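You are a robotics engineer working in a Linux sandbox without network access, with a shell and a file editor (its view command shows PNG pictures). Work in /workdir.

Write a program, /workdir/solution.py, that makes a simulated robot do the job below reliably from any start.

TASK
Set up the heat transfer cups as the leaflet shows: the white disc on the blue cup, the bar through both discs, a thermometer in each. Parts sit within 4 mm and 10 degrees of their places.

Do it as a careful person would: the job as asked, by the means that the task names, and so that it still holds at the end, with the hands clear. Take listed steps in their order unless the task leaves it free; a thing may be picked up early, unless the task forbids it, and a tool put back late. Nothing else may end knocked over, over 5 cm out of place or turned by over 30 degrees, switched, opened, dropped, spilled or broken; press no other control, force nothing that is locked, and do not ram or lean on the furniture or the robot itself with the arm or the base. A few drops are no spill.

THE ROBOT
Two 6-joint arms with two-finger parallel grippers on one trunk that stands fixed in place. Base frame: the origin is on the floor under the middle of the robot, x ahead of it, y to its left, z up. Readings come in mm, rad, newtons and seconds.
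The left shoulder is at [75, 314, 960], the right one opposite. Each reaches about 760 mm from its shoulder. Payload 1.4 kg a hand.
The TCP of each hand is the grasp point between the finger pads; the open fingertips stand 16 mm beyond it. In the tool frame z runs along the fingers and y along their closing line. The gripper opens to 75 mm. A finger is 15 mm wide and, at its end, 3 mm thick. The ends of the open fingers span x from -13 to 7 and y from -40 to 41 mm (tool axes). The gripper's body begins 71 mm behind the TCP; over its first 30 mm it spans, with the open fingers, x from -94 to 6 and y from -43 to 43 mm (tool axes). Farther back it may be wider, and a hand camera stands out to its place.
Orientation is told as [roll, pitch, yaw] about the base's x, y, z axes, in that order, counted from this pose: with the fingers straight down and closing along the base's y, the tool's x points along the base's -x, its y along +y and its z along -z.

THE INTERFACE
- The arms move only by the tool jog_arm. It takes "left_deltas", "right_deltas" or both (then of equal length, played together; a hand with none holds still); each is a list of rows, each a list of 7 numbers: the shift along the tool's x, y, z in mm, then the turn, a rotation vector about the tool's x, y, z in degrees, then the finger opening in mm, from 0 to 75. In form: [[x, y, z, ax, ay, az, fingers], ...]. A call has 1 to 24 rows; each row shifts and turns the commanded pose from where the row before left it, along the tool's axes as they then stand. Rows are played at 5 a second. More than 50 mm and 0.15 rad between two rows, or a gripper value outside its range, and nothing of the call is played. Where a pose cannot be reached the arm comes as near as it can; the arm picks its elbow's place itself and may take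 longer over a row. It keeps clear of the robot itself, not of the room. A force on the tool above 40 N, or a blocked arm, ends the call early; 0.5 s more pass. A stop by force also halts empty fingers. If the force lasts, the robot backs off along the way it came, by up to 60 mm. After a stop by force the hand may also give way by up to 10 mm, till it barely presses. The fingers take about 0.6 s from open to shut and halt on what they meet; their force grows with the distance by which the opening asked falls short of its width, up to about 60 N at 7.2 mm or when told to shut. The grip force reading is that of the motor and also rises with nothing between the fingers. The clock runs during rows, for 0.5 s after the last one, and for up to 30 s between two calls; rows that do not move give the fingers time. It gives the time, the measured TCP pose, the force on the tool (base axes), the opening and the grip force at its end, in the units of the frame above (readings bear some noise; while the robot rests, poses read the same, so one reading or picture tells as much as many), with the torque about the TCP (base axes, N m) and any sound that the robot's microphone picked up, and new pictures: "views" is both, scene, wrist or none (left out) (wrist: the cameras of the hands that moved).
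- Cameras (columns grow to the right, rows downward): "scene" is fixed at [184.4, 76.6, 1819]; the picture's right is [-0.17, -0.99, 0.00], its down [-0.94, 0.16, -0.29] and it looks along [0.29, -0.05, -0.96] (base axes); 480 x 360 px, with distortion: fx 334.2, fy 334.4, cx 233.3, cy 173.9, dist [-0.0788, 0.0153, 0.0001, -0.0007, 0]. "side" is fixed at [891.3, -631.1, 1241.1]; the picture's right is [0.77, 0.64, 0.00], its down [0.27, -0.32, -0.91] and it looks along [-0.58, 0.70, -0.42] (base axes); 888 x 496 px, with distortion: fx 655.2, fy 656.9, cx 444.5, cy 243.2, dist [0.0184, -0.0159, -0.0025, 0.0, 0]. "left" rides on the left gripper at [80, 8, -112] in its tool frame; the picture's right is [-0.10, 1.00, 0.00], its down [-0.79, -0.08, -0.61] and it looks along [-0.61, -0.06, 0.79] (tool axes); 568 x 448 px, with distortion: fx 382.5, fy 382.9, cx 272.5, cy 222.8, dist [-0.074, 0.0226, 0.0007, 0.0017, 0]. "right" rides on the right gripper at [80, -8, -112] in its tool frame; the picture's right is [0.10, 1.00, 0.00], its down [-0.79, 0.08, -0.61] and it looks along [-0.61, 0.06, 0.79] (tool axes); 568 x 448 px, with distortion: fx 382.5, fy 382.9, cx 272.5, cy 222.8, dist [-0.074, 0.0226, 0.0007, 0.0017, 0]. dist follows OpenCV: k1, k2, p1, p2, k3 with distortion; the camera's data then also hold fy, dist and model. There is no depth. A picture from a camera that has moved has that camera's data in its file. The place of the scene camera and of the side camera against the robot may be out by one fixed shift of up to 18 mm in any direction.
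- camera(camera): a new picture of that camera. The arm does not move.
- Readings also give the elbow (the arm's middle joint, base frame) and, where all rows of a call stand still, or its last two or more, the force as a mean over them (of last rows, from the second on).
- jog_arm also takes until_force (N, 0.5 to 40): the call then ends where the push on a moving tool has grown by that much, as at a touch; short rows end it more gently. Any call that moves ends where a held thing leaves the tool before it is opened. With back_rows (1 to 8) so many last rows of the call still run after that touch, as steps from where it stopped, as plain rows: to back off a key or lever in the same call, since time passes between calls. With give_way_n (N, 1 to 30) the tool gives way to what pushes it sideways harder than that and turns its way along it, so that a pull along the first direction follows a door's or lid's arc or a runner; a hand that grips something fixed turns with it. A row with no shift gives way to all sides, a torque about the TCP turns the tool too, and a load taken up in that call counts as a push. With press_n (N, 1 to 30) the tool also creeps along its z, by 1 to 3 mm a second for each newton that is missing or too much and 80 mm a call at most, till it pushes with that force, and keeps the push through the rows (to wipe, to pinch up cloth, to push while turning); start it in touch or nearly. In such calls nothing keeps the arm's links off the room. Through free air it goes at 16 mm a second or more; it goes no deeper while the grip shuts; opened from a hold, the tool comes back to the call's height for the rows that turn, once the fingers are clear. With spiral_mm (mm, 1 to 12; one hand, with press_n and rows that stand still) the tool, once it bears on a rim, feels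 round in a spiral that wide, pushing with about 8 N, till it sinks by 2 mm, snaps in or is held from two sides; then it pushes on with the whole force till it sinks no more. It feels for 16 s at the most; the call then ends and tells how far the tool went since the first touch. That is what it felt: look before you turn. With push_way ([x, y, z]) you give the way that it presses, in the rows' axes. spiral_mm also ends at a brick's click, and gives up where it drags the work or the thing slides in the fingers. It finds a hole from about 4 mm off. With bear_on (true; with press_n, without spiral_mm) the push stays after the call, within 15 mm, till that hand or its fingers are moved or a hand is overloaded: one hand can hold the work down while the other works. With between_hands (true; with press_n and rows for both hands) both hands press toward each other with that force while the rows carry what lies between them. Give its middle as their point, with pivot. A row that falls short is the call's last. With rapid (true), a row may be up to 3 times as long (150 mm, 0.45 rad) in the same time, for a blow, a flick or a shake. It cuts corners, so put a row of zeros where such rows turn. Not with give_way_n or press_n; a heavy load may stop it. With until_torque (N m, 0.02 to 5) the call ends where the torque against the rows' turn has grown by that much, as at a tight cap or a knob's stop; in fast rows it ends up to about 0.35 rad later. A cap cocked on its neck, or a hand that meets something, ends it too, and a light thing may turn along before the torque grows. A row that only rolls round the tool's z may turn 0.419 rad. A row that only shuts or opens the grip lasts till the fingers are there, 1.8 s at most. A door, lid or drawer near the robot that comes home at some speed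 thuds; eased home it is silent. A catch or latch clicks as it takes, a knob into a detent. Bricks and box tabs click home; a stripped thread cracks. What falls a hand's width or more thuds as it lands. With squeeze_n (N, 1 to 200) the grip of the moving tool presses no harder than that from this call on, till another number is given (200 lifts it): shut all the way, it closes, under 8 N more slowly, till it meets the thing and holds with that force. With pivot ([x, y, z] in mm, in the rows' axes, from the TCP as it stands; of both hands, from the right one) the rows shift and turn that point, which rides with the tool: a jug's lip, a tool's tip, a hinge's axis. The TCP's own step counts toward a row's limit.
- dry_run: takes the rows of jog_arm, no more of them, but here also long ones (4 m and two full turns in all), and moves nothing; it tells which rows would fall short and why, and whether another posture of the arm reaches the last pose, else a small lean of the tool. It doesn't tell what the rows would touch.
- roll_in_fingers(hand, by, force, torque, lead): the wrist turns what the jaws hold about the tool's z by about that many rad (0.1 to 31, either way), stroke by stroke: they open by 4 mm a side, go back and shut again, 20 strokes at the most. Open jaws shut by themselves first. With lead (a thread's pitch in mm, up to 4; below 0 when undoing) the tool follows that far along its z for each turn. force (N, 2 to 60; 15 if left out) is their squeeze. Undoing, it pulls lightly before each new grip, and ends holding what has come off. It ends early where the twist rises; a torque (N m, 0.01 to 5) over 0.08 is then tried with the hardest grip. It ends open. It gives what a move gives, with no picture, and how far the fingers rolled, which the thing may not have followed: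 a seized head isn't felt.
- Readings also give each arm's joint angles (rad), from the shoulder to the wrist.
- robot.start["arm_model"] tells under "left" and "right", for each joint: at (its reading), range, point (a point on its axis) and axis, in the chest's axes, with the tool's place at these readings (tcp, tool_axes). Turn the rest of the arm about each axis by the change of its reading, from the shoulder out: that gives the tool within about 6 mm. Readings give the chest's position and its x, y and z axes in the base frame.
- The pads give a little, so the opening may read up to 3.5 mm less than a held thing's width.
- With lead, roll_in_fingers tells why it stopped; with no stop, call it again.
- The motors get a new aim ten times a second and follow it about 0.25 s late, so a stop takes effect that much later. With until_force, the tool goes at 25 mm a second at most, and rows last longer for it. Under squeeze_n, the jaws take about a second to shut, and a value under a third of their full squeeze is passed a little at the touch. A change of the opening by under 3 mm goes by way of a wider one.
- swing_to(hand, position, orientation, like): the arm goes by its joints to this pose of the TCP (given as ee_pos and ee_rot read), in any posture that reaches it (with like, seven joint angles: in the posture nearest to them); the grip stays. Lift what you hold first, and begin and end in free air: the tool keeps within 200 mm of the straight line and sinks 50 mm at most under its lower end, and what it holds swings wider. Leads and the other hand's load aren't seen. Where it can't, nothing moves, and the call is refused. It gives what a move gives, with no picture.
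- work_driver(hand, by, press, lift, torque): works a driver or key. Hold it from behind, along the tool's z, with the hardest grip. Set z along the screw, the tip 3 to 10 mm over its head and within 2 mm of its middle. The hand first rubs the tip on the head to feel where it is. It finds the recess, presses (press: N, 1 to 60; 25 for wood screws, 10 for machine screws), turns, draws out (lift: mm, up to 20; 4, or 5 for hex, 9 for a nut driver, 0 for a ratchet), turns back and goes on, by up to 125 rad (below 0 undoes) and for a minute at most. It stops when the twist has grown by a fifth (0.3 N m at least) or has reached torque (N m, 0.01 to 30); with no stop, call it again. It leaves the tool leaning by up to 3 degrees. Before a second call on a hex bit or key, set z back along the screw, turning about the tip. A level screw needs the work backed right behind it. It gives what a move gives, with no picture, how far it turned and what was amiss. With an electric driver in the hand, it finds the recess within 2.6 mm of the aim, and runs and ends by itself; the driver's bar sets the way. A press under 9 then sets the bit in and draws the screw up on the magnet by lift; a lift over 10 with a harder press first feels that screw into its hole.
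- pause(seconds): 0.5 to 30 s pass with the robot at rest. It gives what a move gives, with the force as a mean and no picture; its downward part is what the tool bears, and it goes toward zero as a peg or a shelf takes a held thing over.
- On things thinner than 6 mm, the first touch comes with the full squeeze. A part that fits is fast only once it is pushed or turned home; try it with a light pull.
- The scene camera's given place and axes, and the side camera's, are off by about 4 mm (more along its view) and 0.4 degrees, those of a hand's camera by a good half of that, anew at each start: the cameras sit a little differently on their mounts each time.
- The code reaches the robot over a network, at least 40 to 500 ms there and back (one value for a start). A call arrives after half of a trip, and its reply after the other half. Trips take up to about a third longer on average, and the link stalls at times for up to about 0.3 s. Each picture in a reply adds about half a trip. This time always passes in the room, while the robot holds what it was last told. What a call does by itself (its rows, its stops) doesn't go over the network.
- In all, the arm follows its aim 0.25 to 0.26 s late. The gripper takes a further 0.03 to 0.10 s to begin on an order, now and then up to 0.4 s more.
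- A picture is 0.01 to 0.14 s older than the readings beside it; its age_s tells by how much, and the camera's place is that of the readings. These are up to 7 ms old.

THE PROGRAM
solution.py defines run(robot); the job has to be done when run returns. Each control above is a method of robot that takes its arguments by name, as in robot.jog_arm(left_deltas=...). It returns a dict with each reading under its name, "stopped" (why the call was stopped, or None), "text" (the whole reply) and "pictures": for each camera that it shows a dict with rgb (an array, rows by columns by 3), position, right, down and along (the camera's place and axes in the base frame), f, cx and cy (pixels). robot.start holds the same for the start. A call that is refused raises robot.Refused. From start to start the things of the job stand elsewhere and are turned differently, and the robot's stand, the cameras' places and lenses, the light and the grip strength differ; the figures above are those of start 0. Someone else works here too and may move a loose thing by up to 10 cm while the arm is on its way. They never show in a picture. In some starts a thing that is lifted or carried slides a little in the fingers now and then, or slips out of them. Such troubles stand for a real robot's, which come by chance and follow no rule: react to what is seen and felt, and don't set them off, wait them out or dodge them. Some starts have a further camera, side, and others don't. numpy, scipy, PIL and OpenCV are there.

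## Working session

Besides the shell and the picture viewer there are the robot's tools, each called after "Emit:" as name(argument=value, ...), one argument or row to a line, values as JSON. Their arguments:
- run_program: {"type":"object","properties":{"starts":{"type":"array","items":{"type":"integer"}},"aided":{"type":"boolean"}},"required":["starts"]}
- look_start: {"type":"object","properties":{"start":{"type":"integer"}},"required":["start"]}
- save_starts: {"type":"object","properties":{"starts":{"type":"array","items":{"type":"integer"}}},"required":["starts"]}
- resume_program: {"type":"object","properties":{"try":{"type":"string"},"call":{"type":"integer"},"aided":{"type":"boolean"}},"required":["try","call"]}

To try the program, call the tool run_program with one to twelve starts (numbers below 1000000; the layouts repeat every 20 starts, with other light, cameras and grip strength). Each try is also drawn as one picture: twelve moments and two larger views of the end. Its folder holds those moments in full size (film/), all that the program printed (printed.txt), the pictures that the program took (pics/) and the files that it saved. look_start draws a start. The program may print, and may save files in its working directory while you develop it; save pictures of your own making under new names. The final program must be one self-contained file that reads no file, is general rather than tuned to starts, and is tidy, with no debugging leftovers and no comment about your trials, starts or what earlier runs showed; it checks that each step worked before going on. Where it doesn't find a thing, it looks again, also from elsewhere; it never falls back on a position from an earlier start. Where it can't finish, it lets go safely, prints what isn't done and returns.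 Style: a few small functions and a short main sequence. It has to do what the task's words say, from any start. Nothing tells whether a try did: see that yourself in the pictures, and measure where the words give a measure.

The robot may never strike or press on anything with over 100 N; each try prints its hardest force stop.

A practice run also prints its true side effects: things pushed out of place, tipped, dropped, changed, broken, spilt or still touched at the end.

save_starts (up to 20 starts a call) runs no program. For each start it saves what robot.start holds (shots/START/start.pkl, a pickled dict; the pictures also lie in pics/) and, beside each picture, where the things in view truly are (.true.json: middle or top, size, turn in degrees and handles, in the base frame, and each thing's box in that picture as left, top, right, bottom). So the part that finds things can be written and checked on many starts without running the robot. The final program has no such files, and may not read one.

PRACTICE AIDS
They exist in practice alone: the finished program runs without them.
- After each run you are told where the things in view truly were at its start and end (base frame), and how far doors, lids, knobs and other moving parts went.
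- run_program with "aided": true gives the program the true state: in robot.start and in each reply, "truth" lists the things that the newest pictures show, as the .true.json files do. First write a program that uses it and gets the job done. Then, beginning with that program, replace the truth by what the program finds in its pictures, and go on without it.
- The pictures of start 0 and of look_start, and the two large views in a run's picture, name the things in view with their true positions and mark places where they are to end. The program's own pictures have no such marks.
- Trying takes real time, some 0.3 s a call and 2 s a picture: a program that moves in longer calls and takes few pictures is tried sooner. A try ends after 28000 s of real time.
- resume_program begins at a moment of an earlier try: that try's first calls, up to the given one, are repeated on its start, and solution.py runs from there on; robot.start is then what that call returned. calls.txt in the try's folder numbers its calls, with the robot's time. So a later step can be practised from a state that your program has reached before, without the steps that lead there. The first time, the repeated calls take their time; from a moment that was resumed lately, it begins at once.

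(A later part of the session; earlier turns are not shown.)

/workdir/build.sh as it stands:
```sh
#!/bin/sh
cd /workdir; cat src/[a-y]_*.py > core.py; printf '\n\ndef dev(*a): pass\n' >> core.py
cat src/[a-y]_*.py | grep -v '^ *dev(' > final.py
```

```bash
cd /workdir && cat src/k_hands.py src/m_main.py devrun.py
```

```text
# ---------------------------------------------------------------- taking a part

def home_in(arm, goal, tolerance):
    """Glides the tool to a pose, and again while it rests too far off."""
    for _ in range(4):
        arm.glide(goal, step=5, rest=2)
        if np.linalg.norm((goal - arm.pose())[:3, 3] * (1, 1, 0.5)) < tolerance:
            return


def holds(arm, part):
    return HOLDS[part.kind][2] < arm.opening < HOLDS[part.kind][3]


def take_hold(bench, arm, part):
    """Shuts the fingers, which centre the part and square it up."""
    arm.relax()
    arm.fingers(0)
    dev("grip", arm, part)
    if not holds(arm, part):
        back_off(arm, part)
        raise Trouble("the fingers missed the %s" % part.kind)
    held, middle = inv(arm.pose()) @ part.pose(), HOLDS[part.kind][0] * Z
    axis = held[:3, 0 if part.kind == "bar" else 2]
    turn = rot(np.cross(axis, unit(axis * (1, 0, 1)))) @ held[:3, :3]
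    held = pose(turn, apply(held, middle[None])[0] * (1, 0, 1) - turn @ middle)
    bench.world.settle(part, arm, arm.pose() @ held, spread((1.5, 0.7, 1.5), (1, 2.5, 1.5)), pose(turn.T, middle))
    if part.kind == "bar":
        bench.world.loosen(part, spread(0, (5, 0, 0)), pose(place=middle))
    bench.seats.pop(part, None)
    arm.load = part


def back_off(arm, part):
    """Opens the fingers and draws them back."""
    arm.fingers(open_width(part.kind))
    arm.load = None
    arm.glide(arm.pose() @ pose(place=-STANDOFF * Z), step=6)


def has_moved(thing, former):
    change = inv(former) @ thing.pose()
    return np.linalg.norm(change[:3, 3]) > 12 or np.linalg.norm(rotvec(change)) > 15 * DEG


def pick_up(bench, arm, part, grip):
    """Takes a part from where it stands."""
    bench.other(arm).park()
    arm.fingers(open_width(part.kind))
    back = pose(place=-STANDOFF * Z)
    arm.travel(inverse(arm.side, part.pose() @ grip @ back))
    near = {thing: thing.pose() for thing in bench.around(part.point(), 110)}
    for _ in range(3):
        if part not in look(bench, arm, list(near))[1] or bench.missing or any(map(has_moved, near, near.values())):
            raise Trouble("the %s or a neighbour is not where it was" % part.kind)
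        if np.linalg.norm((part.pose() @ grip @ back - arm.pose())[:3, 3]) < 6:
            break
        arm.glide(part.pose() @ grip @ back)
    home_in(arm, part.pose() @ grip @ pose(place=-24 * Z), 2.5)
    home_in(arm, part.pose() @ grip, 1.8)
    if is_lying(part) and part.kind == "thermometer":
        arm.sink(np.eye(4), 4, False)
    lifts = shifted(arm.pose(), np.outer(rise_of(part) + np.arange(15, -4, -3), Z))
    if not arm.reaches(lifts).any():
        back_off(arm, part)
        raise Trouble("the %s cannot be lifted clear" % part.kind)
    take_hold(bench, arm, part)
    arm.glide(lifts[arm.reaches(lifts).argmax()], step=5)
    see_load(bench, arm, part)


def see_load(bench, arm, part):
    """Checks that a part is still held, and sees how it lies in the fingers and what is near it."""
    if not holds(arm, part):
        raise Trouble("the %s has slipped out of the fingers" % part.kind)
    bench.world.loosen(part, spread((0.7, 0.1, 0.7), (0.2, 1, 0.2)), pose(part.local[:3, :3].T, HOLDS[part.kind][0] * Z))
    look(bench, arm, bench.around(part.point(), 135))


# ---------------------------------------------------------------- putting a part in

# For each part: how many side views it needs, the doubt and the miss that it allows (mm), and the lever of its turn.
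CARE = {"sleeve": (0, 1.0, 1.2, 3), "white cup": (0, 0.8, 1.0, 3), "blue cup": (0, 0.8, 1.0, 3), "white disc": (1, 0.6, 0.8, 20),
        "black disc": (1, 0.6, 0.8, 20), "bar": (2, 0.7, 0.7, LEG), "thermometer": (2, 0.7, 0.7, 3)}
ASIDES = [(0, 0, 0), (0, 0, 0), (1.2, 0, 0), (-0.6, 1, 0), (-0.6, -1, 0)]


def miss_of(part, seat):
    return part.point() - seat.pose()[:3, 3]


def doubt_of(bench, part, seat):
    return max(bench.world.doubt(part, *opening) for opening in seat.openings)


def over_mouth(arm, part, seat, height, aside):
    """The part's pose from which the shoulder alone lowers it by height into the middle of its opening."""
    angles = inverse(arm.side, shifted(seat.pose(seat.depth - 1.5), aside) @ inv(part.local))
    if not slack(angles - arm.offsets) > 0:
        raise Trouble("the %s's place is out of reach" % part.kind)
    angles[1] += (height + 1.5) / arm.rates(part.local)[2, 1]
    return forward(arm.side, angles) @ part.local


def glance(bench, part):
    """Each hand that is near a part looks at it from where it is; tells whether one of them saw it."""
    hands = [arm for arm in bench.arms if np.linalg.norm(arm.camera.point() - part.point()) < 450]
    return any([part in look(bench, arm, bench.around(part.point(), 135))[1] for arm in hands])


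def watch(bench, arm, part, seat, bearings):
    """Lets the other hand see a held part's foot and its opening from a new side, if it can get there."""
    helper, tool = bench.other(arm), seat.pose() @ inv(part.local)
    points = [thing.point(point) + z * Z for thing, point in seat.openings for z in (2, 12, 30)]
    ahead = [arm_solids(arm.side, angles, open_width(part.kind)) for angles in inverse(arm.side, np.array([tool, tool @ pose(place=-STANDOFF * Z)]))]
    view = vantage(bench, helper, points, 190, 35 * DEG, [part, seat.base],
                   lambda azimuth: sum(6 * np.cos(azimuth - old) ** 4 + 30 * np.cos(azimuth - old) ** 100 for old in bearings[-2:]),
                   np.nan_to_num(np.concatenate([bench.world.solids(but=[helper]), *ahead]), nan=1e3))
    if view is not None and np.abs(view - helper.angles()).max() > 3 * DEG:
        helper.travel(view)
        bearings.append(bearing(helper, points[0]))
        look(bench, helper, bench.around(points[0], 135))


def line_up(bench, arm, part, seat, attempt):
    """Brings a held part's foot just over its opening, as both hands' cameras see it."""
    views, doubt, tolerance, lever = CARE[part.kind]
    weights, aside = np.array([1, 1, 1, 25, 25, lever]), ASIDES[attempt]
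    arm.glide(shifted(arm.pose(), max(seat.depth + 10 - miss_of(part, seat)[2], 0) * Z), step=4, free=False)
    arm.glide(over_mouth(arm, part, seat, 11, aside) @ inv(part.local), step=5)
    arm.relax()
    see_load(bench, arm, part)
    bearings = [] if part.kind in PLAY else [bearing(arm, part.point())]
    for turn in range(4):
        for count in range(2 if turn else 4):
            if (turn == 0 and count < max(views, attempt > 0)) or doubt_of(bench, part, seat) > doubt:
                watch(bench, arm, part, seat, bearings)
        if doubt_of(bench, part, seat) > 3 * doubt or bench.missing:
            raise Trouble("the %s and its place cannot be seen well" % part.kind)
        if not arm.trim(over_mouth(arm, part, seat, 5.5, aside), part.local, weights, tolerance * 1.3 ** turn, 6):
            return
        glance(bench, part)


def lower(arm, part, seat, height):
    """Lets a part down to just over a height in its seat, into the mouth by the shoulder alone; tells whether it got there."""
    miss = miss_of(part, seat)
    wanted = miss[2]
    while height + 3 < miss[2] < wanted + 9.5:
        astray, sunk = np.linalg.norm(miss[:2]), seat.depth - miss[2]
        if astray > (15 if sunk > 4 else 7):
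            break
        held_up = sunk > -1.5 and miss[2] > wanted + (6 if sunk > 4 else 3.2)
        if held_up or sunk < 4:
            wanted = min(wanted, miss[2]) - 3
            arm.sink(part.local, miss[2] - wanted, held_up)
        else:
            wanted = min(wanted, miss[2]) - np.clip(min(wanted - height - 1.5, sunk, 20 - 6 * astray), 1.5, 12)
            arm.glide(seat.pose(wanted) @ inv(part.local), step=4, rest=2, free=wanted > 3)
        miss = miss_of(part, seat)
        dev("lower", arm, part, seat, wanted)
    return miss[2] < height + 4.5


def let_go(bench, arm, part, seat):
    """Eases a part to the middle of its seat, so that nothing is left pushed aside, and opens the fingers."""
    for _ in range(2):
        if np.linalg.norm(miss_of(part, seat)[:2]) > 1.2:
            arm.glide(seat.pose(max(miss_of(part, seat)[2], 1.5)) @ inv(part.local), step=5, rest=2, free=False)
            dev("lower", arm, part, seat, 1.5)
    arm.relax()
    height = max(miss_of(part, seat)[2], 0)
    bench.world.settle(part, seat.base, shifted(part.pose(), -0.8 * height * Z),
                       spread((1.2, 1.2, 1.5 + height / 3), (2.5, 2.5, 2)), level_axes(part.kind, part.pose()))
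    back_off(arm, part)


def put_in(bench, arm, part, seat):
    """Lets a part that is held over its seat down into it and lets go; what is well in is never pulled out again."""
    for attempt in range(len(ASIDES)):
        line_up(bench, arm, part, seat, attempt)
        if not seat.facing and part.kind != "bar":
            seat.spin += yaw_of(inv(seat.pose()) @ part.pose())
        dev("hover", bench, arm, part, seat)
        if seat.depth > 50 and lower(arm, part, seat, 32):
            glance(bench, part)
            bench.reseat()
            dev("hover", bench, arm, part, seat)
        if lower(arm, part, seat, 0) or miss_of(part, seat)[2] < seat.depth - 15:
            return let_go(bench, arm, part, seat)
        arm.relax()
        bench.reseat()
    arm.glide(shifted(arm.pose(), (seat.depth + HOVER - miss_of(part, seat)[2]) * Z), step=4, free=False)
    raise Trouble("the %s does not go in" % part.kind)


def in_place(part, seat):
    miss, turn = inv(seat.pose()) @ part.pose(), 6 * DEG if seat.facing else np.pi
    sideways = np.linalg.norm(apply(miss, MIDDLES[part.kind][None])[0, :2])
    return sideways < 3.5 and abs(miss[2, 3]) < 2.5 and tilt_of(miss) < 3.5 * DEG and abs(yaw_of(miss)) <= turn


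def check_seat(bench, arm, part, seat):
    """Notes a part that was let go as seated, once pictures show that it is all the way down."""
    seen, tried = [glance(bench, part)], []
    dev("placed", bench, part, seat)
    while not (any(seen) and in_place(part, seat)):
        if len(tried) == 2:
            return
        tried.append(bearing(arm, part.point()))
        seen.append(part in inspect(bench, arm, part, unlike(tried))[1])
        dev("placed", bench, part, seat)
    bench.seats[part] = seat
    bench.reseat()


# ---------------------------------------------------------------- getting each step done

def put_down(bench, arm, part, place):
    """Lowers a held part onto the table in this pose and lets go."""
    arm.glide(shifted(place, 8 * Z) @ inv(part.local), step=5)
    arm.glide(shifted(place, -2 * Z) @ inv(part.local), step=3, free=False)
    arm.relax()
    bench.world.settle(part, None, place, standing(4, 4), level_axes(part.kind, place))
    back_off(arm, part)


def deliver(bench, arm, part, seat):
    """Carries a held part to a seat or stop and leaves it there."""
    if not np.isfinite(choose_spin(bench, arm, part, seat)):
        raise Trouble("the %s cannot be brought to its place" % part.kind)
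    bench.other(arm).park()
    arm.travel(inverse(arm.side, seat.pose(seat.depth + HOVER) @ inv(part.local)))
    see_load(bench, arm, part)
    if seat.depth:
        put_in(bench, arm, part, seat)
        check_seat(bench, arm, part, seat)
    else:
        put_down(bench, arm, part, seat.pose())


def set_aside(bench, arm):
    """Stands a held part in the handiest empty place."""
    part = arm.load
    stops = sorted(standing_stops(bench, part), key=lambda stop: choose_spin(bench, arm, part, stop))
    if not stops:
        raise Trouble("there is no room for the %s" % part.kind)
    deliver(bench, arm, part, stops[0])


def lay_down(bench, arm):
    """The last resort: lowers a held part until it touches something, and lets go."""
    part = arm.load
    for _ in range(60):
        height = arm.pose()[2, 3]
        arm.glide(shifted(arm.pose(), -12 * Z), step=4, free=False)
        if arm.pose()[2, 3] > height - 4:
            break
    bench.world.settle(part, None, part.pose(), standing(20, 10))
    back_off(arm, part)


def succeeds(bench, action, *arguments):
    try:
        action(*arguments)
    except (Trouble, bench.robot.Refused) as trouble:
        dev("trouble", trouble)
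        return False
    return True


def take_stock(bench, target):
    """Notes a part that has left the fingers, and finds again whatever has gone from its place."""
    for arm in bench.arms:
        if arm.load:
            arm.play(rest=1)
        if arm.load and not holds(arm, arm.load):
            part = arm.load
            beneath = [seat for seat in bench.racks + [target] if seat.depth and np.linalg.norm(miss_of(part, seat)[:2]) < 8]
            if beneath:
                let_go(bench, arm, part, beneath[0])
                check_seat(bench, arm, part, beneath[0])
            if part not in bench.seats:
                bench.lose(part)
                arm.load = None
                arm.fingers(75)
    survey(bench)


def fit_part(bench, part, seat):
    """Gets a part into its seat, if need be by way of a stop and with several tries."""
    spurned, target, failures = [], seat, 0
    for _ in range(12):
        try:
            take_stock(bench, target)
            if bench.seats.get(part) is seat:
                return
            if part.parent not in bench.arms:
                locate(bench, part)
                arm, grip, target = plan_move(bench, part, seat, spurned)
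                spurned.append((arm, (part.pose() @ grip)[:3, 2]))
                pick_up(bench, arm, part, grip)
                failures = 0
            if failures < 2:
                deliver(bench, part.parent, part, target)
                spurned.clear()
            else:
                set_aside(bench, part.parent)
        except (Trouble, bench.robot.Refused) as trouble:
            dev("trouble", trouble)
            failures += 1
    raise Trouble("the %s could not be fitted" % part.kind)


# ---------------------------------------------------------------- the job

def steps_of(bench):
    """The leaflet's steps as (part, seat); the cold side is the holder's -x, the hot side its +x."""
    sleeves = sorted(bench.find("sleeve"), key=lambda sleeve: (inv(bench.holder.pose()) @ sleeve.pose())[0, 3])
    cups, discs = bench.find("white cup", "blue cup"), bench.find("black disc", "white disc")
    right = BASES[bench.nearest_arm(bench.find("block")[0].point()).side]
    sides = sorted((0, 1), key=lambda i: -np.linalg.norm(bench.holder.point(WELLS[i]) - right))
    thermometers = sorted(bench.find("thermometer"), key=lambda thing: np.linalg.norm(thing.point() - right))
    return ([(sleeves[i], Seat([(bench.holder, WELLS[i])], 14)) for i in sides]
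            + [(cups[i], Seat([(sleeves[i], 60 * Z)], 54)) for i in sides]
            + [(discs[i], Seat([(cups[i], 75 * Z)], 7.6, (bench.holder, np.pi * i))) for i in sides]
            + [(bench.find("bar")[0], Seat([(disc, SLOT) for disc in discs], CUP_FLOOR))]
            + [(thermometer, Seat([(discs[i], HOLE)], CUP_FLOOR)) for thermometer, i in zip(thermometers, sides)])


def clear_hands(bench):
    """Puts down whatever is still held and takes both hands away."""
    for arm in bench.arms:
        for action in (set_aside, lay_down):
            if arm.load:
                succeeds(bench, action, bench, arm)
        if not succeeds(bench, arm.park):
            succeeds(bench, arm.park)


def run(robot):
    bench = Bench(robot)
    try:
        get_bearings(bench)
        for part, seat in steps_of(bench):
            fit_part(bench, part, seat)
    except (Trouble, robot.Refused) as trouble:
        left = [part.kind for part in bench.things[4:] if part not in bench.seats or part.root() is not bench.holder]
        print("Not finished: %s. Not in place: %s." % (trouble, ", ".join(left)))
    clear_hands(bench)
"""development wrapper: logging, overlays, checkpoints"""
import sys,os,pickle,time,traceback
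os.environ['OMP_NUM_THREADS']=os.environ['OPENBLAS_NUM_THREADS']='1'
import core
from core import *
from dbg import draw,KIND
cv2.setNumThreads(1)
np.set_printoptions(precision=1,suppress=True,linewidth=170)
LOG=open('log.txt','w',buffering=1)
def say(*a): print(*a,file=LOG)
S=dict(calls=0,n=0,ms=[],t=0,truth=None,trims=[])
class Spy:
    def __init__(s,r): s.r=r; s.start=r.start; s.Refused=r.Refused
    def __getattr__(s,k):
        f=getattr(s.r,k)
        def g(**kw):
            S['calls']+=1; r=f(**kw); S['t']=r.get('time',S['t'])
            if r.get('truth'): S['truth']=r['truth']
            ex=[l for l in r['text'].split('\n') if l and not l.startswith(('left','right','chest','time','truth'))]
            if (ex and k!='camera' and not r['pictures']) or r.get('stopped') or 'sound' in r['text']: say('  TEXT',S['calls'],r.get('stopped'),ex)
            return r
        return g
class P(pickle.Pickler):
    def persistent_id(s,o): return 'robot' if isinstance(o,Spy) else None
def save(name,obj):
    with open(name,'wb') as f: P(f).dump(obj)
def load(name,robot=None):
    class U(pickle.Unpickler):
        def persistent_load(s,p): return robot
    return U(open(name,'rb')).load()
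def rel(part,seat):
    D=inv(seat.pose())@part.pose(); return f'xyz {(part.pose()-seat.pose())[:3,3]} rot {rotvec(D)/DEG}'
def short(k): return k[:2]+k[-3:-2] if ' ' in k else k[:3]
def desc(m): return ('' if m.ok else 'NO')+f'[{m.worth():.2f} s{m.surprise:.0f}] '+','.join(f'{short(t.kind)} {s/max(n,1):.2f}/{n:.0f}' for t,s,n in zip(m.things,m.scores,m.counts) if n>11)
def dev(t,*a):
    if t=='hit': return
    if t=='trim': S['trims'].append(np.linalg.norm(a[1])); return
    if S['trims'] and t not in('fit','match','miss'): say('   trim',np.array(S['trims'])); S['trims']=[]
    if t=='fit': a[0].debug=a[1:]
    elif t in('match','miss'): a[0].ok=t=='match'; S['ms'].append(a[0])
    elif t=='picture':
        b,pic=a; S['n']+=1; ms=[m for m in S['ms'] if m.counts.sum()>11]; S['ms']=[]
        cv2.imwrite(f'o{S["n"]:03d}.jpg',draw(pic,ms,2)[::-1,::-1] if pic.camera.parent else draw(pic,ms,2,True),[1,88])
        say(f'pic {S["n"]} c{S["calls"]} t{S["t"]:.0f}',getattr(pic.camera.parent,'side','scene'),' | '.join(map(desc,ms)))
    elif t=='slot': say(f'pic  slot {a[0].kind} {a[1]/DEG:.0f} {a[2]:.2f}/{a[3]:.2f}')
    elif t=='label': say('pic  label',a[0],len(a[1]),np.median(a[1],0) if len(a[1]) else '')
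    elif t=='plan':
        part,arm,g,c,direct=a; say(f'PLAN {part.kind} {part.point()} yaw {yaw_of(part.pose())/DEG:.0f} {arm.side} pitch {np.degrees(np.arccos(-g[2,2])):.0f} cost {c:.1f}', 'direct' if direct else 'RELAY')
    elif t=='grip':
        arm,part=a; say(f'  grip c{S["calls"]} opening {arm.opening} force',arm.reply[arm.side+'_gripper_force'],'point',apply(inv(arm.pose())@part.pose(),HOLDS[part.kind][0]*Z[None])[0])
    elif t=='hover':
        b,arm,part,seat=a; say(f'  hover c{S["calls"]}',rel(part,seat),f'sd {doubt_of(b,part,seat):.2f} point',apply(part.local,HOLDS[part.kind][0]*Z[None])[0])
    elif t=='lower':
        arm,part,seat,h=a; say(f'    lower {h:.1f}',rel(part,seat),'F',np.array(arm.reply[arm.side+'_contact_force']))
    elif t=='placed':
        say('PLACED',a[1].kind,rel(a[1],a[2]),'at',a[1].point())
        if S['truth']: say('   truth',[(x['centre'],x['foot_top_z'],x['yaw'],x.get('tilt')) for x in S['truth'] if KIND.get(x['name'])==a[1].kind])
    elif t=='trial': pass
    elif t=='seek':
        tr=sorted(a[1],key=lambda x:-x[0]); say('  seek',a[0].kind,*[f'{e:.0f} {apply(p,MIDDLES[a[0].kind][None])[0][:2]} az {np.degrees(np.arctan2(p[1,2],p[0,2])):.0f} tilt {tilt_of(p)/DEG:.0f};' for e,p in tr[:1]+[x for x in tr if x[1][:3,2]@tr[0][1][:3,2]<.9][:2]])
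        if S['truth']: say('   truth',[(x['centre'],x['yaw'],x.get('tilt')) for x in S['truth'] if KIND.get(x['name'])==a[0].kind])
    elif t=='before': save(f'b{S["n"]+1:03d}.pkl',(a[0],a[1].camera,a[2]))
    elif t=='trouble': say('TROUBLE',f'c{S["calls"]}',*a,'@',[f'{f.name}:{f.lineno}' for f in traceback.extract_tb(a[0].__traceback__)][1:])
    else: say(' ',t,*a)
core.dev=dev
DROPS=set()
_travel=Arm.travel
def travel(self,goal):
    if self.load and S.get('step') in DROPS:
        DROPS.discard(S['step']); rng=np.random.default_rng(S['calls'])
        path=find_path(self.side,self.angles(),goal,self.balls(),self.world.solids(but=[self,self.load]),self.world.rng); k=min(int(rng.integers(2,8)),len(path)-4)
        self.follow(path[:k],rest=0); self.grip=75.; say('DROP',self.load.kind,self.load.point(),'after call',S['calls']); self.follow(path[k:k+3],rest=0); self.fingers(75)
        raise Trouble('test drop')
    _travel(self,goal)
Arm.travel=travel
def run(robot,resume=None,until=99,drops=(),order=None):
    DROPS.update(drops)
    spy=Spy(robot); t0=time.time(); bench=None
    try:
        if resume: bench,steps,first,S['calls']=load(resume,spy)
        else:
            bench=Bench(spy); get_bearings(bench); steps=steps_of(bench); first=0
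            say('FOUND',*[f'{short(t.kind)} {t.point()[:2]} {yaw_of(t.pose())/DEG:.0f};' for t in bench.things])
        for i in range(first,min(until,len(steps))):
            save(f'step{i}.pkl',(bench,steps,i,S['calls'])); say(f'=== STEP {i} after call {S["calls"]} t {S["t"]:.0f} real {time.time()-t0:.0f}')
            S['step']=i; fit_part(bench,*steps[i])
        clear_hands(bench)
        print('done')
    except Exception as e:
        say(traceback.format_exc()); print('FAILED',repr(e)); save('fail.pkl',bench); clear_hands(bench)
    print(f'real {time.time()-t0:.0f} cpu {time.process_time():.0f}')
```

```bash
cd /workdir && cat t8.py t18.py off.py sm.sh chk.py ed.py; diff bak/src4/j_plan.py src/j_plan.py | head -150
```

```text
# offline planning check on true layouts
from dbg import *
import core,tr,sys
class R: pass
def bench_of(i):
    r=R(); r.start=pickle.load(open(f'shots/{i}/start.pkl','rb')); b=Bench(r); T=tr.things(i); used=set()
    pic=Picture(r.start['pictures']['scene'],b.scene); spot(b.world,pic,b.things[0])
    for th in b.things[1:-3]:
        t=[k for k,t in enumerate(T) if KIND.get(t['name'])==th.kind and k not in used][0]; used.add(t); b.world.settle(th,None,true_pose(T[t]),standing(1,1))
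    b.places=[t.point() for t in b.things[1:-3]]
    b.missing=set(); b.reseat()
    for a in b.arms: a.joints=PARKING[a.side]
    return b
if __name__=='__main__':
  for i in map(int,sys.argv[1:]):
    b=bench_of(i); out=f'{i}'; t0=time.time()
    def dev(t,*a):
        global out
        if t=='plan':
            z=a[2][:3,2]; out+=f' {a[0].kind[:2]}{a[0].kind[-3]}:{a[1].side[0]}{np.degrees(np.arccos(-z[2])):.0f}/{a[3]:.0f}'+('' if a[4] else 'R')
    core.dev=dev
    for part,seat in steps_of(b):
        try:
            for k in range(4):
                arm,g,tg=plan_move(b,part,seat,[]); b.world.settle(part,tg.base if tg.depth else None,tg.pose(),np.zeros(6)); b.seats.pop(part,None)
                if tg.depth: b.seats[part]=tg
                if tg is seat: break
        except Trouble as e: out+=f' {part.kind}:XX'; b.world.settle(part,None,seat.pose(),np.zeros(6))
    print(out,f'{time.time()-t0:.0f}s',flush=True)
# offline feasibility for lying parts
from t8 import *
rng=np.random.default_rng(1)
res={}
for i in map(int,sys.argv[1:]):
    b=bench_of(i); steps=steps_of(b)
    for n,(part,seat) in enumerate(steps):
        if n in (0,2,6,7):
          for rep in range(4):
            old=part.parent,part.local; oldseat=b.seats.pop(part,None)
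            for _ in range(100):
                p=part.point()+rng.uniform(0,.7)*(seat.pose()[:3,3]-part.point())+rng.normal(size=3)*40
                pl=postures(part.kind,*p[:2])[rng.integers(24)]
                if distance(apply(pl,skin(SHAPES[part.kind])),b.world.solids(but=[part])).min()>3: break
            b.world.settle(part,None,pl,np.zeros(6)); out=''
            def dev(t,*a):
                global out
                if t=='plan': z=(part.pose()@a[2])[:3,2]; out+=f' {a[1].side[0]}{np.degrees(np.arccos(-z[2])):.0f} c{a[3]:.0f}'+('' if a[4] else 'R')
            core.dev=dev
            try:
                for k in range(4):
                    arm,g,tg=plan_move(b,part,seat,[])
                    if tg is seat: break
                    b.world.settle(part,tg.base if tg.depth else None,tg.pose(),np.zeros(6))
                    if tg.depth: b.seats[part]=tg
                    out+='L'*bool(is_lying(part))
                else: out+='XX'
            except Trouble: out+='XX'
            b.seats.pop(part,None)
            az=np.degrees(np.arctan2(pl[1,2],pl[0,2]))
            res.setdefault(part.kind[-3:],[]).append(f'{az:.0f}:{out}')
            part.parent,part.local=old
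            if oldseat: b.seats[part]=oldseat
        b.world.settle(part,seat.base,seat.pose(),np.zeros(6)); b.seats[part]=seat
for k,v in res.items(): print(k,sum('XX' in x for x in v),'/',len(v),' | '.join(v))
"""offline replay of looks"""
import os,sys,glob,json,pickle
from dbg import *
import core
def load(name):
    class U(pickle.Unpickler):
        def persistent_load(s,p): return None
    o=U(open(name,'rb')).load(); b=o[0] if isinstance(o,tuple) else o
    for a in b.arms:
        if 'offsets' in vars(a): a.local=vars(a).pop('offsets')
    vars(b).setdefault('fallen',set())
    return o
MS=[]
def dev(t,*a):
    if t=='fit': a[0].debug=a[1:]
    if t in('match','miss'): a[0].ok=t=='match'; MS.append(a[0])
core.dev=dev
def get(run,n):
    run=glob.glob(f'/workdir/runs/{run:03d}_*')[0] if isinstance(run,int) else glob.glob(f'/workdir/runs/{run}*')[0]
    b,cam,things=load(f'{run}/b{n:03d}.pkl'); arm=cam.parent
    pic=Picture(arm.reply['pictures'][arm.side],cam); pic.cover(moved_solids(arm.pose(),hand_solids(arm.opening)))
    return b,arm,pic,things
def show(pic,ms,s=2): return draw(pic,ms,s)[::-1,::-1]
def desc(m): return ('' if m.ok else 'NO ')+f'[{m.worth():.2f} s{m.surprise:.0f}] '+', '.join(f'{t.kind} {s/max(n,1):.2f}/{n:.0f}' for t,s,n in zip(m.things,m.scores,m.counts) if n>11)
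def relook(b,arm,pic,things):
    MS.clear(); arm.picture=lambda: pic; seen=look(b,arm,things)[1]; del arm.picture
    return [m for m in MS if m.counts.sum()>11]
#!/bin/sh
# summary of troubles in runs
for d in /workdir/runs/$1*; do echo "## $(basename $d)"; grep -E 'TROUBLE|TEXT|missing|RELAY|Error' $d/log.txt | sed 's/ c[0-9]* / /' | cut -c1-${2:-200} | uniq -c | head -${3:-14}; done
"""stdin lines: name hx hy yaw | sle sle | whc | bli(x y yaw) | blc | whi(x y yaw) | bar(x y yaw) | the the"""
import sys,numpy as np
def check(l):
    n,*v=l.split(); v=list(map(float,v)); h=np.array(v[:2]); yaw=v[2]; a=np.radians(yaw); u=np.array([np.cos(a),np.sin(a)])
    e=lambda i,d: np.linalg.norm(np.array(v[i:i+2])-h-d*u); b=lambda i,d: min(e(i,d),e(i,-d)); w=lambda x,p: (x+p/2)%p-p/2
    r=dict(s1=b(3,55),wc=e(5,-55),bd=e(7,-55),s2=b(10,55),bc=e(12,55),wd=e(14,55),bar=e(17,0),t1=b(20,65),t2=b(22,65))
    print(n,' '.join(f'{k} {x:.1f}' for k,x in r.items()),'| turn',w(v[9]-yaw,360),w(v[16]-yaw-180,360),w(v[19]-yaw,180),'| MAX %.1f'%max(r.values()))
for l in sys.stdin:
    if l.strip(): check(l)
def sub(f,a,b,c=1):
    f=f if '/' in f or f.endswith('.py') else __import__('glob').glob(f'/workdir/src/{f}_*.py')[0]
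    s=open(f).read(); assert a in s,(f,a); open(f,'w').write(s.replace(a,b,c))
7,9c7,9
<          "black disc": (15, 10, 52.5, 62), "bar": (119, 4, 17, 30), "thermometer": (184, 2, 3.5, 11)}
< YAWS, PITCHES = np.arange(0, 360, 6) * DEG, np.r_[-48:0:8, 0:90:4] * DEG
< BAR_LEANS = np.array([(pitch, roll) for pitch in range(-48, 49, 8) for roll in range(-60, 61, 6)]) * DEG
---
>          "black disc": (15, 10, 52.5, 62), "bar": (119, 4, 15, 30), "thermometer": (187, 2, 3.5, 11)}
> YAWS, PITCHES = np.arange(0, 360, 6) * DEG, np.r_[-88:0:8, 0:90:4] * DEG
> BAR_LEANS = np.array([(pitch, roll) for pitch in range(-48, 49, 8) for roll in range(-90, 91, 6)]) * DEG
13c13
< def grips(kind):
---
> def grips(part):
15,16c15,16
<     height, depth = HOLDS[kind][:2]
<     if kind == "bar":
---
>     height, depth = HOLDS[part.kind][:2]
>     if part.kind == "bar":
18c18
<         costs = (pitches / 0.6) ** 2 + (rolls / 0.5) ** 2
---
>         costs = (pitches / 0.6) ** 2 + (rolls / 0.5) ** 2 + short_of(-np.abs(rolls), -1.05, 0.1) * (not is_lying(part))
22c22,28
<     return pose(hand_turn(yaws, pitches, rolls), height * Z) @ pose(place=(3, 0, -depth)), costs + 0 * yaws
---
>     tools = pose(hand_turn(yaws, pitches, rolls), height * Z) @ pose(place=(3, 0, -depth))
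>     if not is_lying(part):
>         return tools, costs + 0 * yaws
>     placed = part.pose() @ tools
>     tips = apply(placed, patch((-13, 7), (-open_width(part.kind) / 2, open_width(part.kind) / 2), 16))[..., 2].min(-1)
>     back = np.maximum(TABLE + 0.5 - tips, 0) / np.maximum(-placed[..., 2, 2], 0.1)
>     return tools @ pose(place=-back[..., None] * Z), np.where(depth + back < 15, costs / 4 + short_of(-back, -8, 1.5), np.inf)
46c52
<     return 25 + max(rim - part.point()[2], 10)
---
>     return 12 + max(rim - part.point()[2], 50 if is_lying(part) else 10)
54,59c60,61
< def stops_for(bench, part):
<     """Empty places where a part can stand for a while."""
<     if part.kind in PLAY:
<         holes = [Seat([(disc, HOLE)], CUP_FLOOR) for disc in bench.seats if "disc" in disc.kind]
<         stops = bench.racks[:1] if part.kind == "bar" else bench.racks[1:] + holes
<         return [stop for stop in stops if all(thing.kind != part.kind for thing in bench.around(stop.pose()[:3, 3], 12) if thing in bench.seats)]
---
> def free_spots(bench, part):
>     """Empty spots on the table, within the area that the kit took up; the handiest come first."""
63,64c65,82
<     spots = sorted(spots[gaps > 62], key=lambda point: np.linalg.norm(point[:2] - (380, 0)))
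<     return [Seat([(bench.table, (x, y, 0))], 0) for x, y, _ in spots[:60:6]]
---
>     return sorted(spots[gaps > 62, :2], key=lambda point: np.linalg.norm(point - (380, 0)))[:60:6]
> 
> 
> def standing_stops(bench, part):
>     """Empty places where a part can stand for a while."""
>     if part.kind not in PLAY:
>         return [Seat([(bench.table, (*place, 0))], 0) for place in free_spots(bench, part)]
>     holes = [Seat([(disc, HOLE)], CUP_FLOOR) for disc in bench.seats if "disc" in disc.kind]
>     stops = bench.racks[:1] if part.kind == "bar" else bench.racks[1:] + holes
>     return [stop for stop in stops if all(thing.kind != part.kind for thing in bench.around(stop.pose()[:3, 3], 12) if thing in bench.seats)]
> 
> 
> def lying_stops(bench, part):
>     """Places where a lying part can be laid down again, pointing another way."""
>     middle, solids = part.point(MIDDLES[part.kind])[:2], bench.world.solids(but=[part, *bench.arms])
>     stops = [Seat([(bench.table, (*place, 0))], 0, (bench.table, yaw), shifted(part.pose(), (*-middle, -TABLE)))
>              for place in [middle] + free_spots(bench, part)[::2] for yaw in np.arange(0, 360, 45) * DEG]
>     return [stop for stop in stops if distance(apply(stop.pose(), skin(SHAPES[part.kind])), solids).min() > 15]
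69,70c87,97
<     tools, costs = grips(part.kind)
<     taking = {arm: costs + effort(bench, arm, part, part.pose(), tools, rise_of(part)) for arm in bench.arms}
---
>     def efforts(place):
>         return np.array([seat_effort(bench, arm, part, place, tools) for arm in bench.arms])
> 
>     def spun(cost):
>         return cost if seat.facing else cost.min(2, keepdims=True)
> 
>     def least():
>         return min(options, key=lambda option: option[0].min())
> 
>     tools, costs = grips(part)
>     taking = costs + [effort(bench, arm, part, part.pose(), tools, rise_of(part) + 5) for arm in bench.arms]
72,77c99,103
<         taking[arm] += 6 * np.maximum((part.pose() @ tools)[..., :3, 2] @ approach, 0) ** 30
<     spun = (lambda cost: cost) if seat.facing else (lambda cost: cost.min(1, keepdims=True))
<     seating = {arm: spun(seat_effort(bench, arm, part, seat, tools)) for arm in bench.arms}
<     options = [(taking[arm] + seating[arm], arm, seat, 0) for arm in bench.arms]
<     for stop in stops_for(bench, part) if min(option[0].min() for option in options) > 6 else ():
<         there = {arm: seat_effort(bench, arm, part, stop, tools) for arm in bench.arms}
---
>         taking[bench.arms.index(arm)] += 6 * np.maximum((part.pose() @ tools)[..., :3, 2] @ approach, 0) ** 30
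>     seating = spun(efforts(seat))
>     options, onward = [(taking + seating, seat, 0)], seating
>     for stop in standing_stops(bench, part) if least()[0].min() > 6 else ():
>         there = efforts(stop)
79,82c105,112
<             turned = {arm: np.roll(there[arm], -steps, 1) for arm in bench.arms}
<             onward = min((costs + turned[arm] + seating[arm]).min() for arm in bench.arms)
<             options += [(taking[arm] + spun(turned[arm]) + onward + 5, arm, stop, steps) for arm in bench.arms]
<     total, arm, target, steps = min(options, key=lambda option: option[0].min())
---
>             turned = np.roll(there, -steps, 2)
>             rest = spun(turned) + 5 + (0 if is_lying(part) else (costs + turned + seating).min())
>             options.append((taking + rest, stop, steps))
>             onward = np.minimum(onward, rest)
>     for stop in lying_stops(bench, part) if is_lying(part) and least()[0].min() > 20 else ():
>         there = efforts(stop)
>         options.append((taking + there + 10 + (costs + there + onward).min(), stop, 0))
>     total, target, steps = least()
87,89c117,119
<     grip = tools[np.unravel_index(total.argmin(), total.shape)]
<     dev("plan", part, arm, grip, total.min(), target is seat)
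<     return arm, grip, target
---
>     hand, *grip = np.unravel_index(total.argmin(), total.shape)
>     dev("plan", part, bench.arms[hand], tools[tuple(grip)], total.min(), target is seat)
>     return bench.arms[hand], tools[tuple(grip)], target
```

```bash
cd /workdir && grep -h PLAN runs/016_start*/log.txt | awk '{print $(NF-1), $NF}' | sort -n | tail -15; grep -c RELAY runs/016_start*/log.txt; tail -qn1 runs/016_start*/printed.txt
```

```text
3.4 direct
3.6 direct
3.6 direct
4.5 direct
5.1 RELAY
5.1 RELAY
5.1 RELAY
5.2 RELAY
5.2 direct
5.7 direct
5.8 RELAY
7.7 RELAY
7.7 direct
10.4 RELAY
34.2 direct
runs/016_start60/log.txt:1
runs/016_start61/log.txt:0
runs/016_start62/log.txt:1
runs/016_start63/log.txt:0
runs/016_start64/log.txt:0
runs/016_start65/log.txt:1
runs/016_start66/log.txt:0
runs/016_start67/log.txt:0
runs/016_start68/log.txt:3
runs/016_start69/log.txt:0
runs/016_start70/log.txt:1
runs/016_start71/log.txt:0
real 1250 cpu 124
real 1595 cpu 160
real 1498 cpu 155
real 1227 cpu 117
real 1278 cpu 123
real 1411 cpu 152
real 1276 cpu 130
real 3049 cpu 302
real 1983 cpu 204
real 1326 cpu 138
real 1482 cpu 150
real 1277 cpu 133
```

```bash
cd /workdir && export OMP_NUM_THREADS=1 OPENBLAS_NUM_THREADS=1 && ./build.sh && grep -H "34.2 direct" runs/016_start*/log.txt; grep PLAN runs/016_start67/log.txt; time python t8.py 0 1 2 3 4 5 6 7 8 9 10 11 12 13 14 15 16 17 18 19
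```

```text
runs/016_start67/log.txt:PLAN white disc [ 725.3 -324.5  739.9] yaw -104 right pitch 44 cost 34.2 direct
PLAN sleeve [577.2 111.5 740. ] yaw 0 left pitch 28 cost 0.2 direct
PLAN sleeve [388.4 300.1 740. ] yaw 0 left pitch 16 cost 0.0 direct
PLAN white cup [542.7 244.6 740. ] yaw -0 left pitch 32 cost 0.3 direct
PLAN white cup [509.7 281.1 739.9] yaw 0 left pitch 32 cost 0.3 direct
PLAN blue cup [ 354.1 -340.6  740. ] yaw -0 right pitch 16 cost 0.0 direct
PLAN black disc [386.8 123.7 740. ] yaw -4 left pitch 24 cost 4.5 direct
PLAN white disc [ 725.3 -324.5  739.9] yaw -104 right pitch 44 cost 34.2 direct
PLAN bar [ 591.2 -226.1  747.9] yaw -79 right pitch 20 cost 0.5 direct
PLAN thermometer [ 495.8 -343.9  748.2] yaw -0 right pitch 36 cost 0.5 direct
0 sle:l20/0 sle:l16/0 blc:r40/1 whc:l20/0 whi:r16/5R whi:l24/0 bli:l16/0 bab:r52/3 tht:r68/3 tht:r88/7 2s
1 sle:l20/0 sle:l16/0 blc:l24/0 whc:l16/0 whi:r48/8R whi:l24/0 bli:l16/2 bab:l55/4 tht:r56/2 tht:r64/3 2s
2 sle:l24/0 sle:l16/0 blc:r56/2 whc:l20/0 whi:r16/5R whi:l28/0 bli:l16/0 bab:l37/3 tht:l64/3 tht:r44/1 2s
3 sle:l20/0 sle:l16/0 whc:l24/0 blc:r16/0 bli:l40/3 whi:r32/1 bab:r20/1 tht:r36/0 tht:r32/0 1s
4 sle:l16/0 sle:l28/0 whc:r32/0 blc:r16/0 bli:l16/0 whi:r16/0 bab:r20/1 tht:r40/1 tht:r36/0 1s
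5 sle:l16/0 sle:l20/0 blc:l28/0 whc:l16/0 whi:r12/6R whi:r32/0 bli:l16/0 bab:r34/1 tht:r52/2 tht:r36/0 2s
6 sle:l24/0 sle:l16/0 blc:r20/0 whc:l16/0 whi:l28/0 bli:l16/0 bab:l36/2 tht:r32/0 tht:r28/0 1s
7 sle:l28/0 sle:l16/0 whc:l32/0 blc:r16/0 bli:r20/5R bli:r16/0 whi:r44/46 bab:r20/0 tht:r36/1 tht:r32/0 2s
8 sle:l16/0 sle:l8/1 whc:l16/0 blc:r20/5R blc:l16/0 bli:l16/0 whi:r20/5R whi:l16/0 bab:l34/2 tht:r80/11R tht:l28/0 tht:r80/5 3s
9 sle:l36/1 sle:l16/0 whc:l24/0 blc:l48/1 bli:l28/0 whi:r32/0 bab:r36/2 tht:r44/1 tht:r44/1 1s
10 sle:r24/0 sle:l16/0 blc:r28/0 whc:l16/0 whi:r28/1 bli:l48/7R bli:l16/0 bab:r40/2 tht:r48/1 tht:r36/1 2s
11 sle:l16/0 sle:l16/0 blc:l16/0 whc:l20/0 whi:r28/0 bli:l16/0 bab:r29/1 tht:r48/1 tht:r32/0 1s
12 sle:l24/0 sle:l16/0 blc:r32/1 whc:l16/0 whi:l20/0 bli:l16/0 bab:r25/1 tht:r40/1 tht:r28/0 1s
13 sle:l16/0 sle:l20/0 whc:l36/0 blc:r32/0 bli:l16/0 whi:l24/0 bab:l38/2 tht:r64/3 tht:r44/1 1s
14 sle:l36/1 sle:l4/0 blc:l36/0 whc:l16/0 whi:l16/0 bli:l16/0 bab:l25/2 tht:r52/2 tht:r32/0 1s
15 sle:l16/0 sle:r44/1 blc:r48/2 whc:l24/0 whi:l48/5 bli:l28/0 bab:l33/1 tht:r64/3 tht:r60/3 1s
16 sle:l16/0 sle:r16/0 whc:l16/0 blc:r16/0 bli:l32/0 whi:r8/3 bab:r14/1 tht:r28/0 tht:r36/0 1s
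17 sle:l16/0 sle:l16/0 blc:l16/0 whc:l16/0 whi:r32/2 bli:l16/0 bab:l27/1 tht:r36/0 tht:r48/1 1s
18 sle:l16/0 sle:r40/1 whc:l16/0 blc:r16/0 bli:l16/0 whi:r28/0 bab:r20/1 tht:r40/1 tht:r28/0 1s
19 sle:l16/0 sle:l16/0 blc:r36/0 whc:l28/0 whi:l24/0 bli:l16/0 bab:r24/0 tht:r40/1 tht:r36/1 1s
real	0m51.229s
user	0m51.173s
sys	0m0.971s
```

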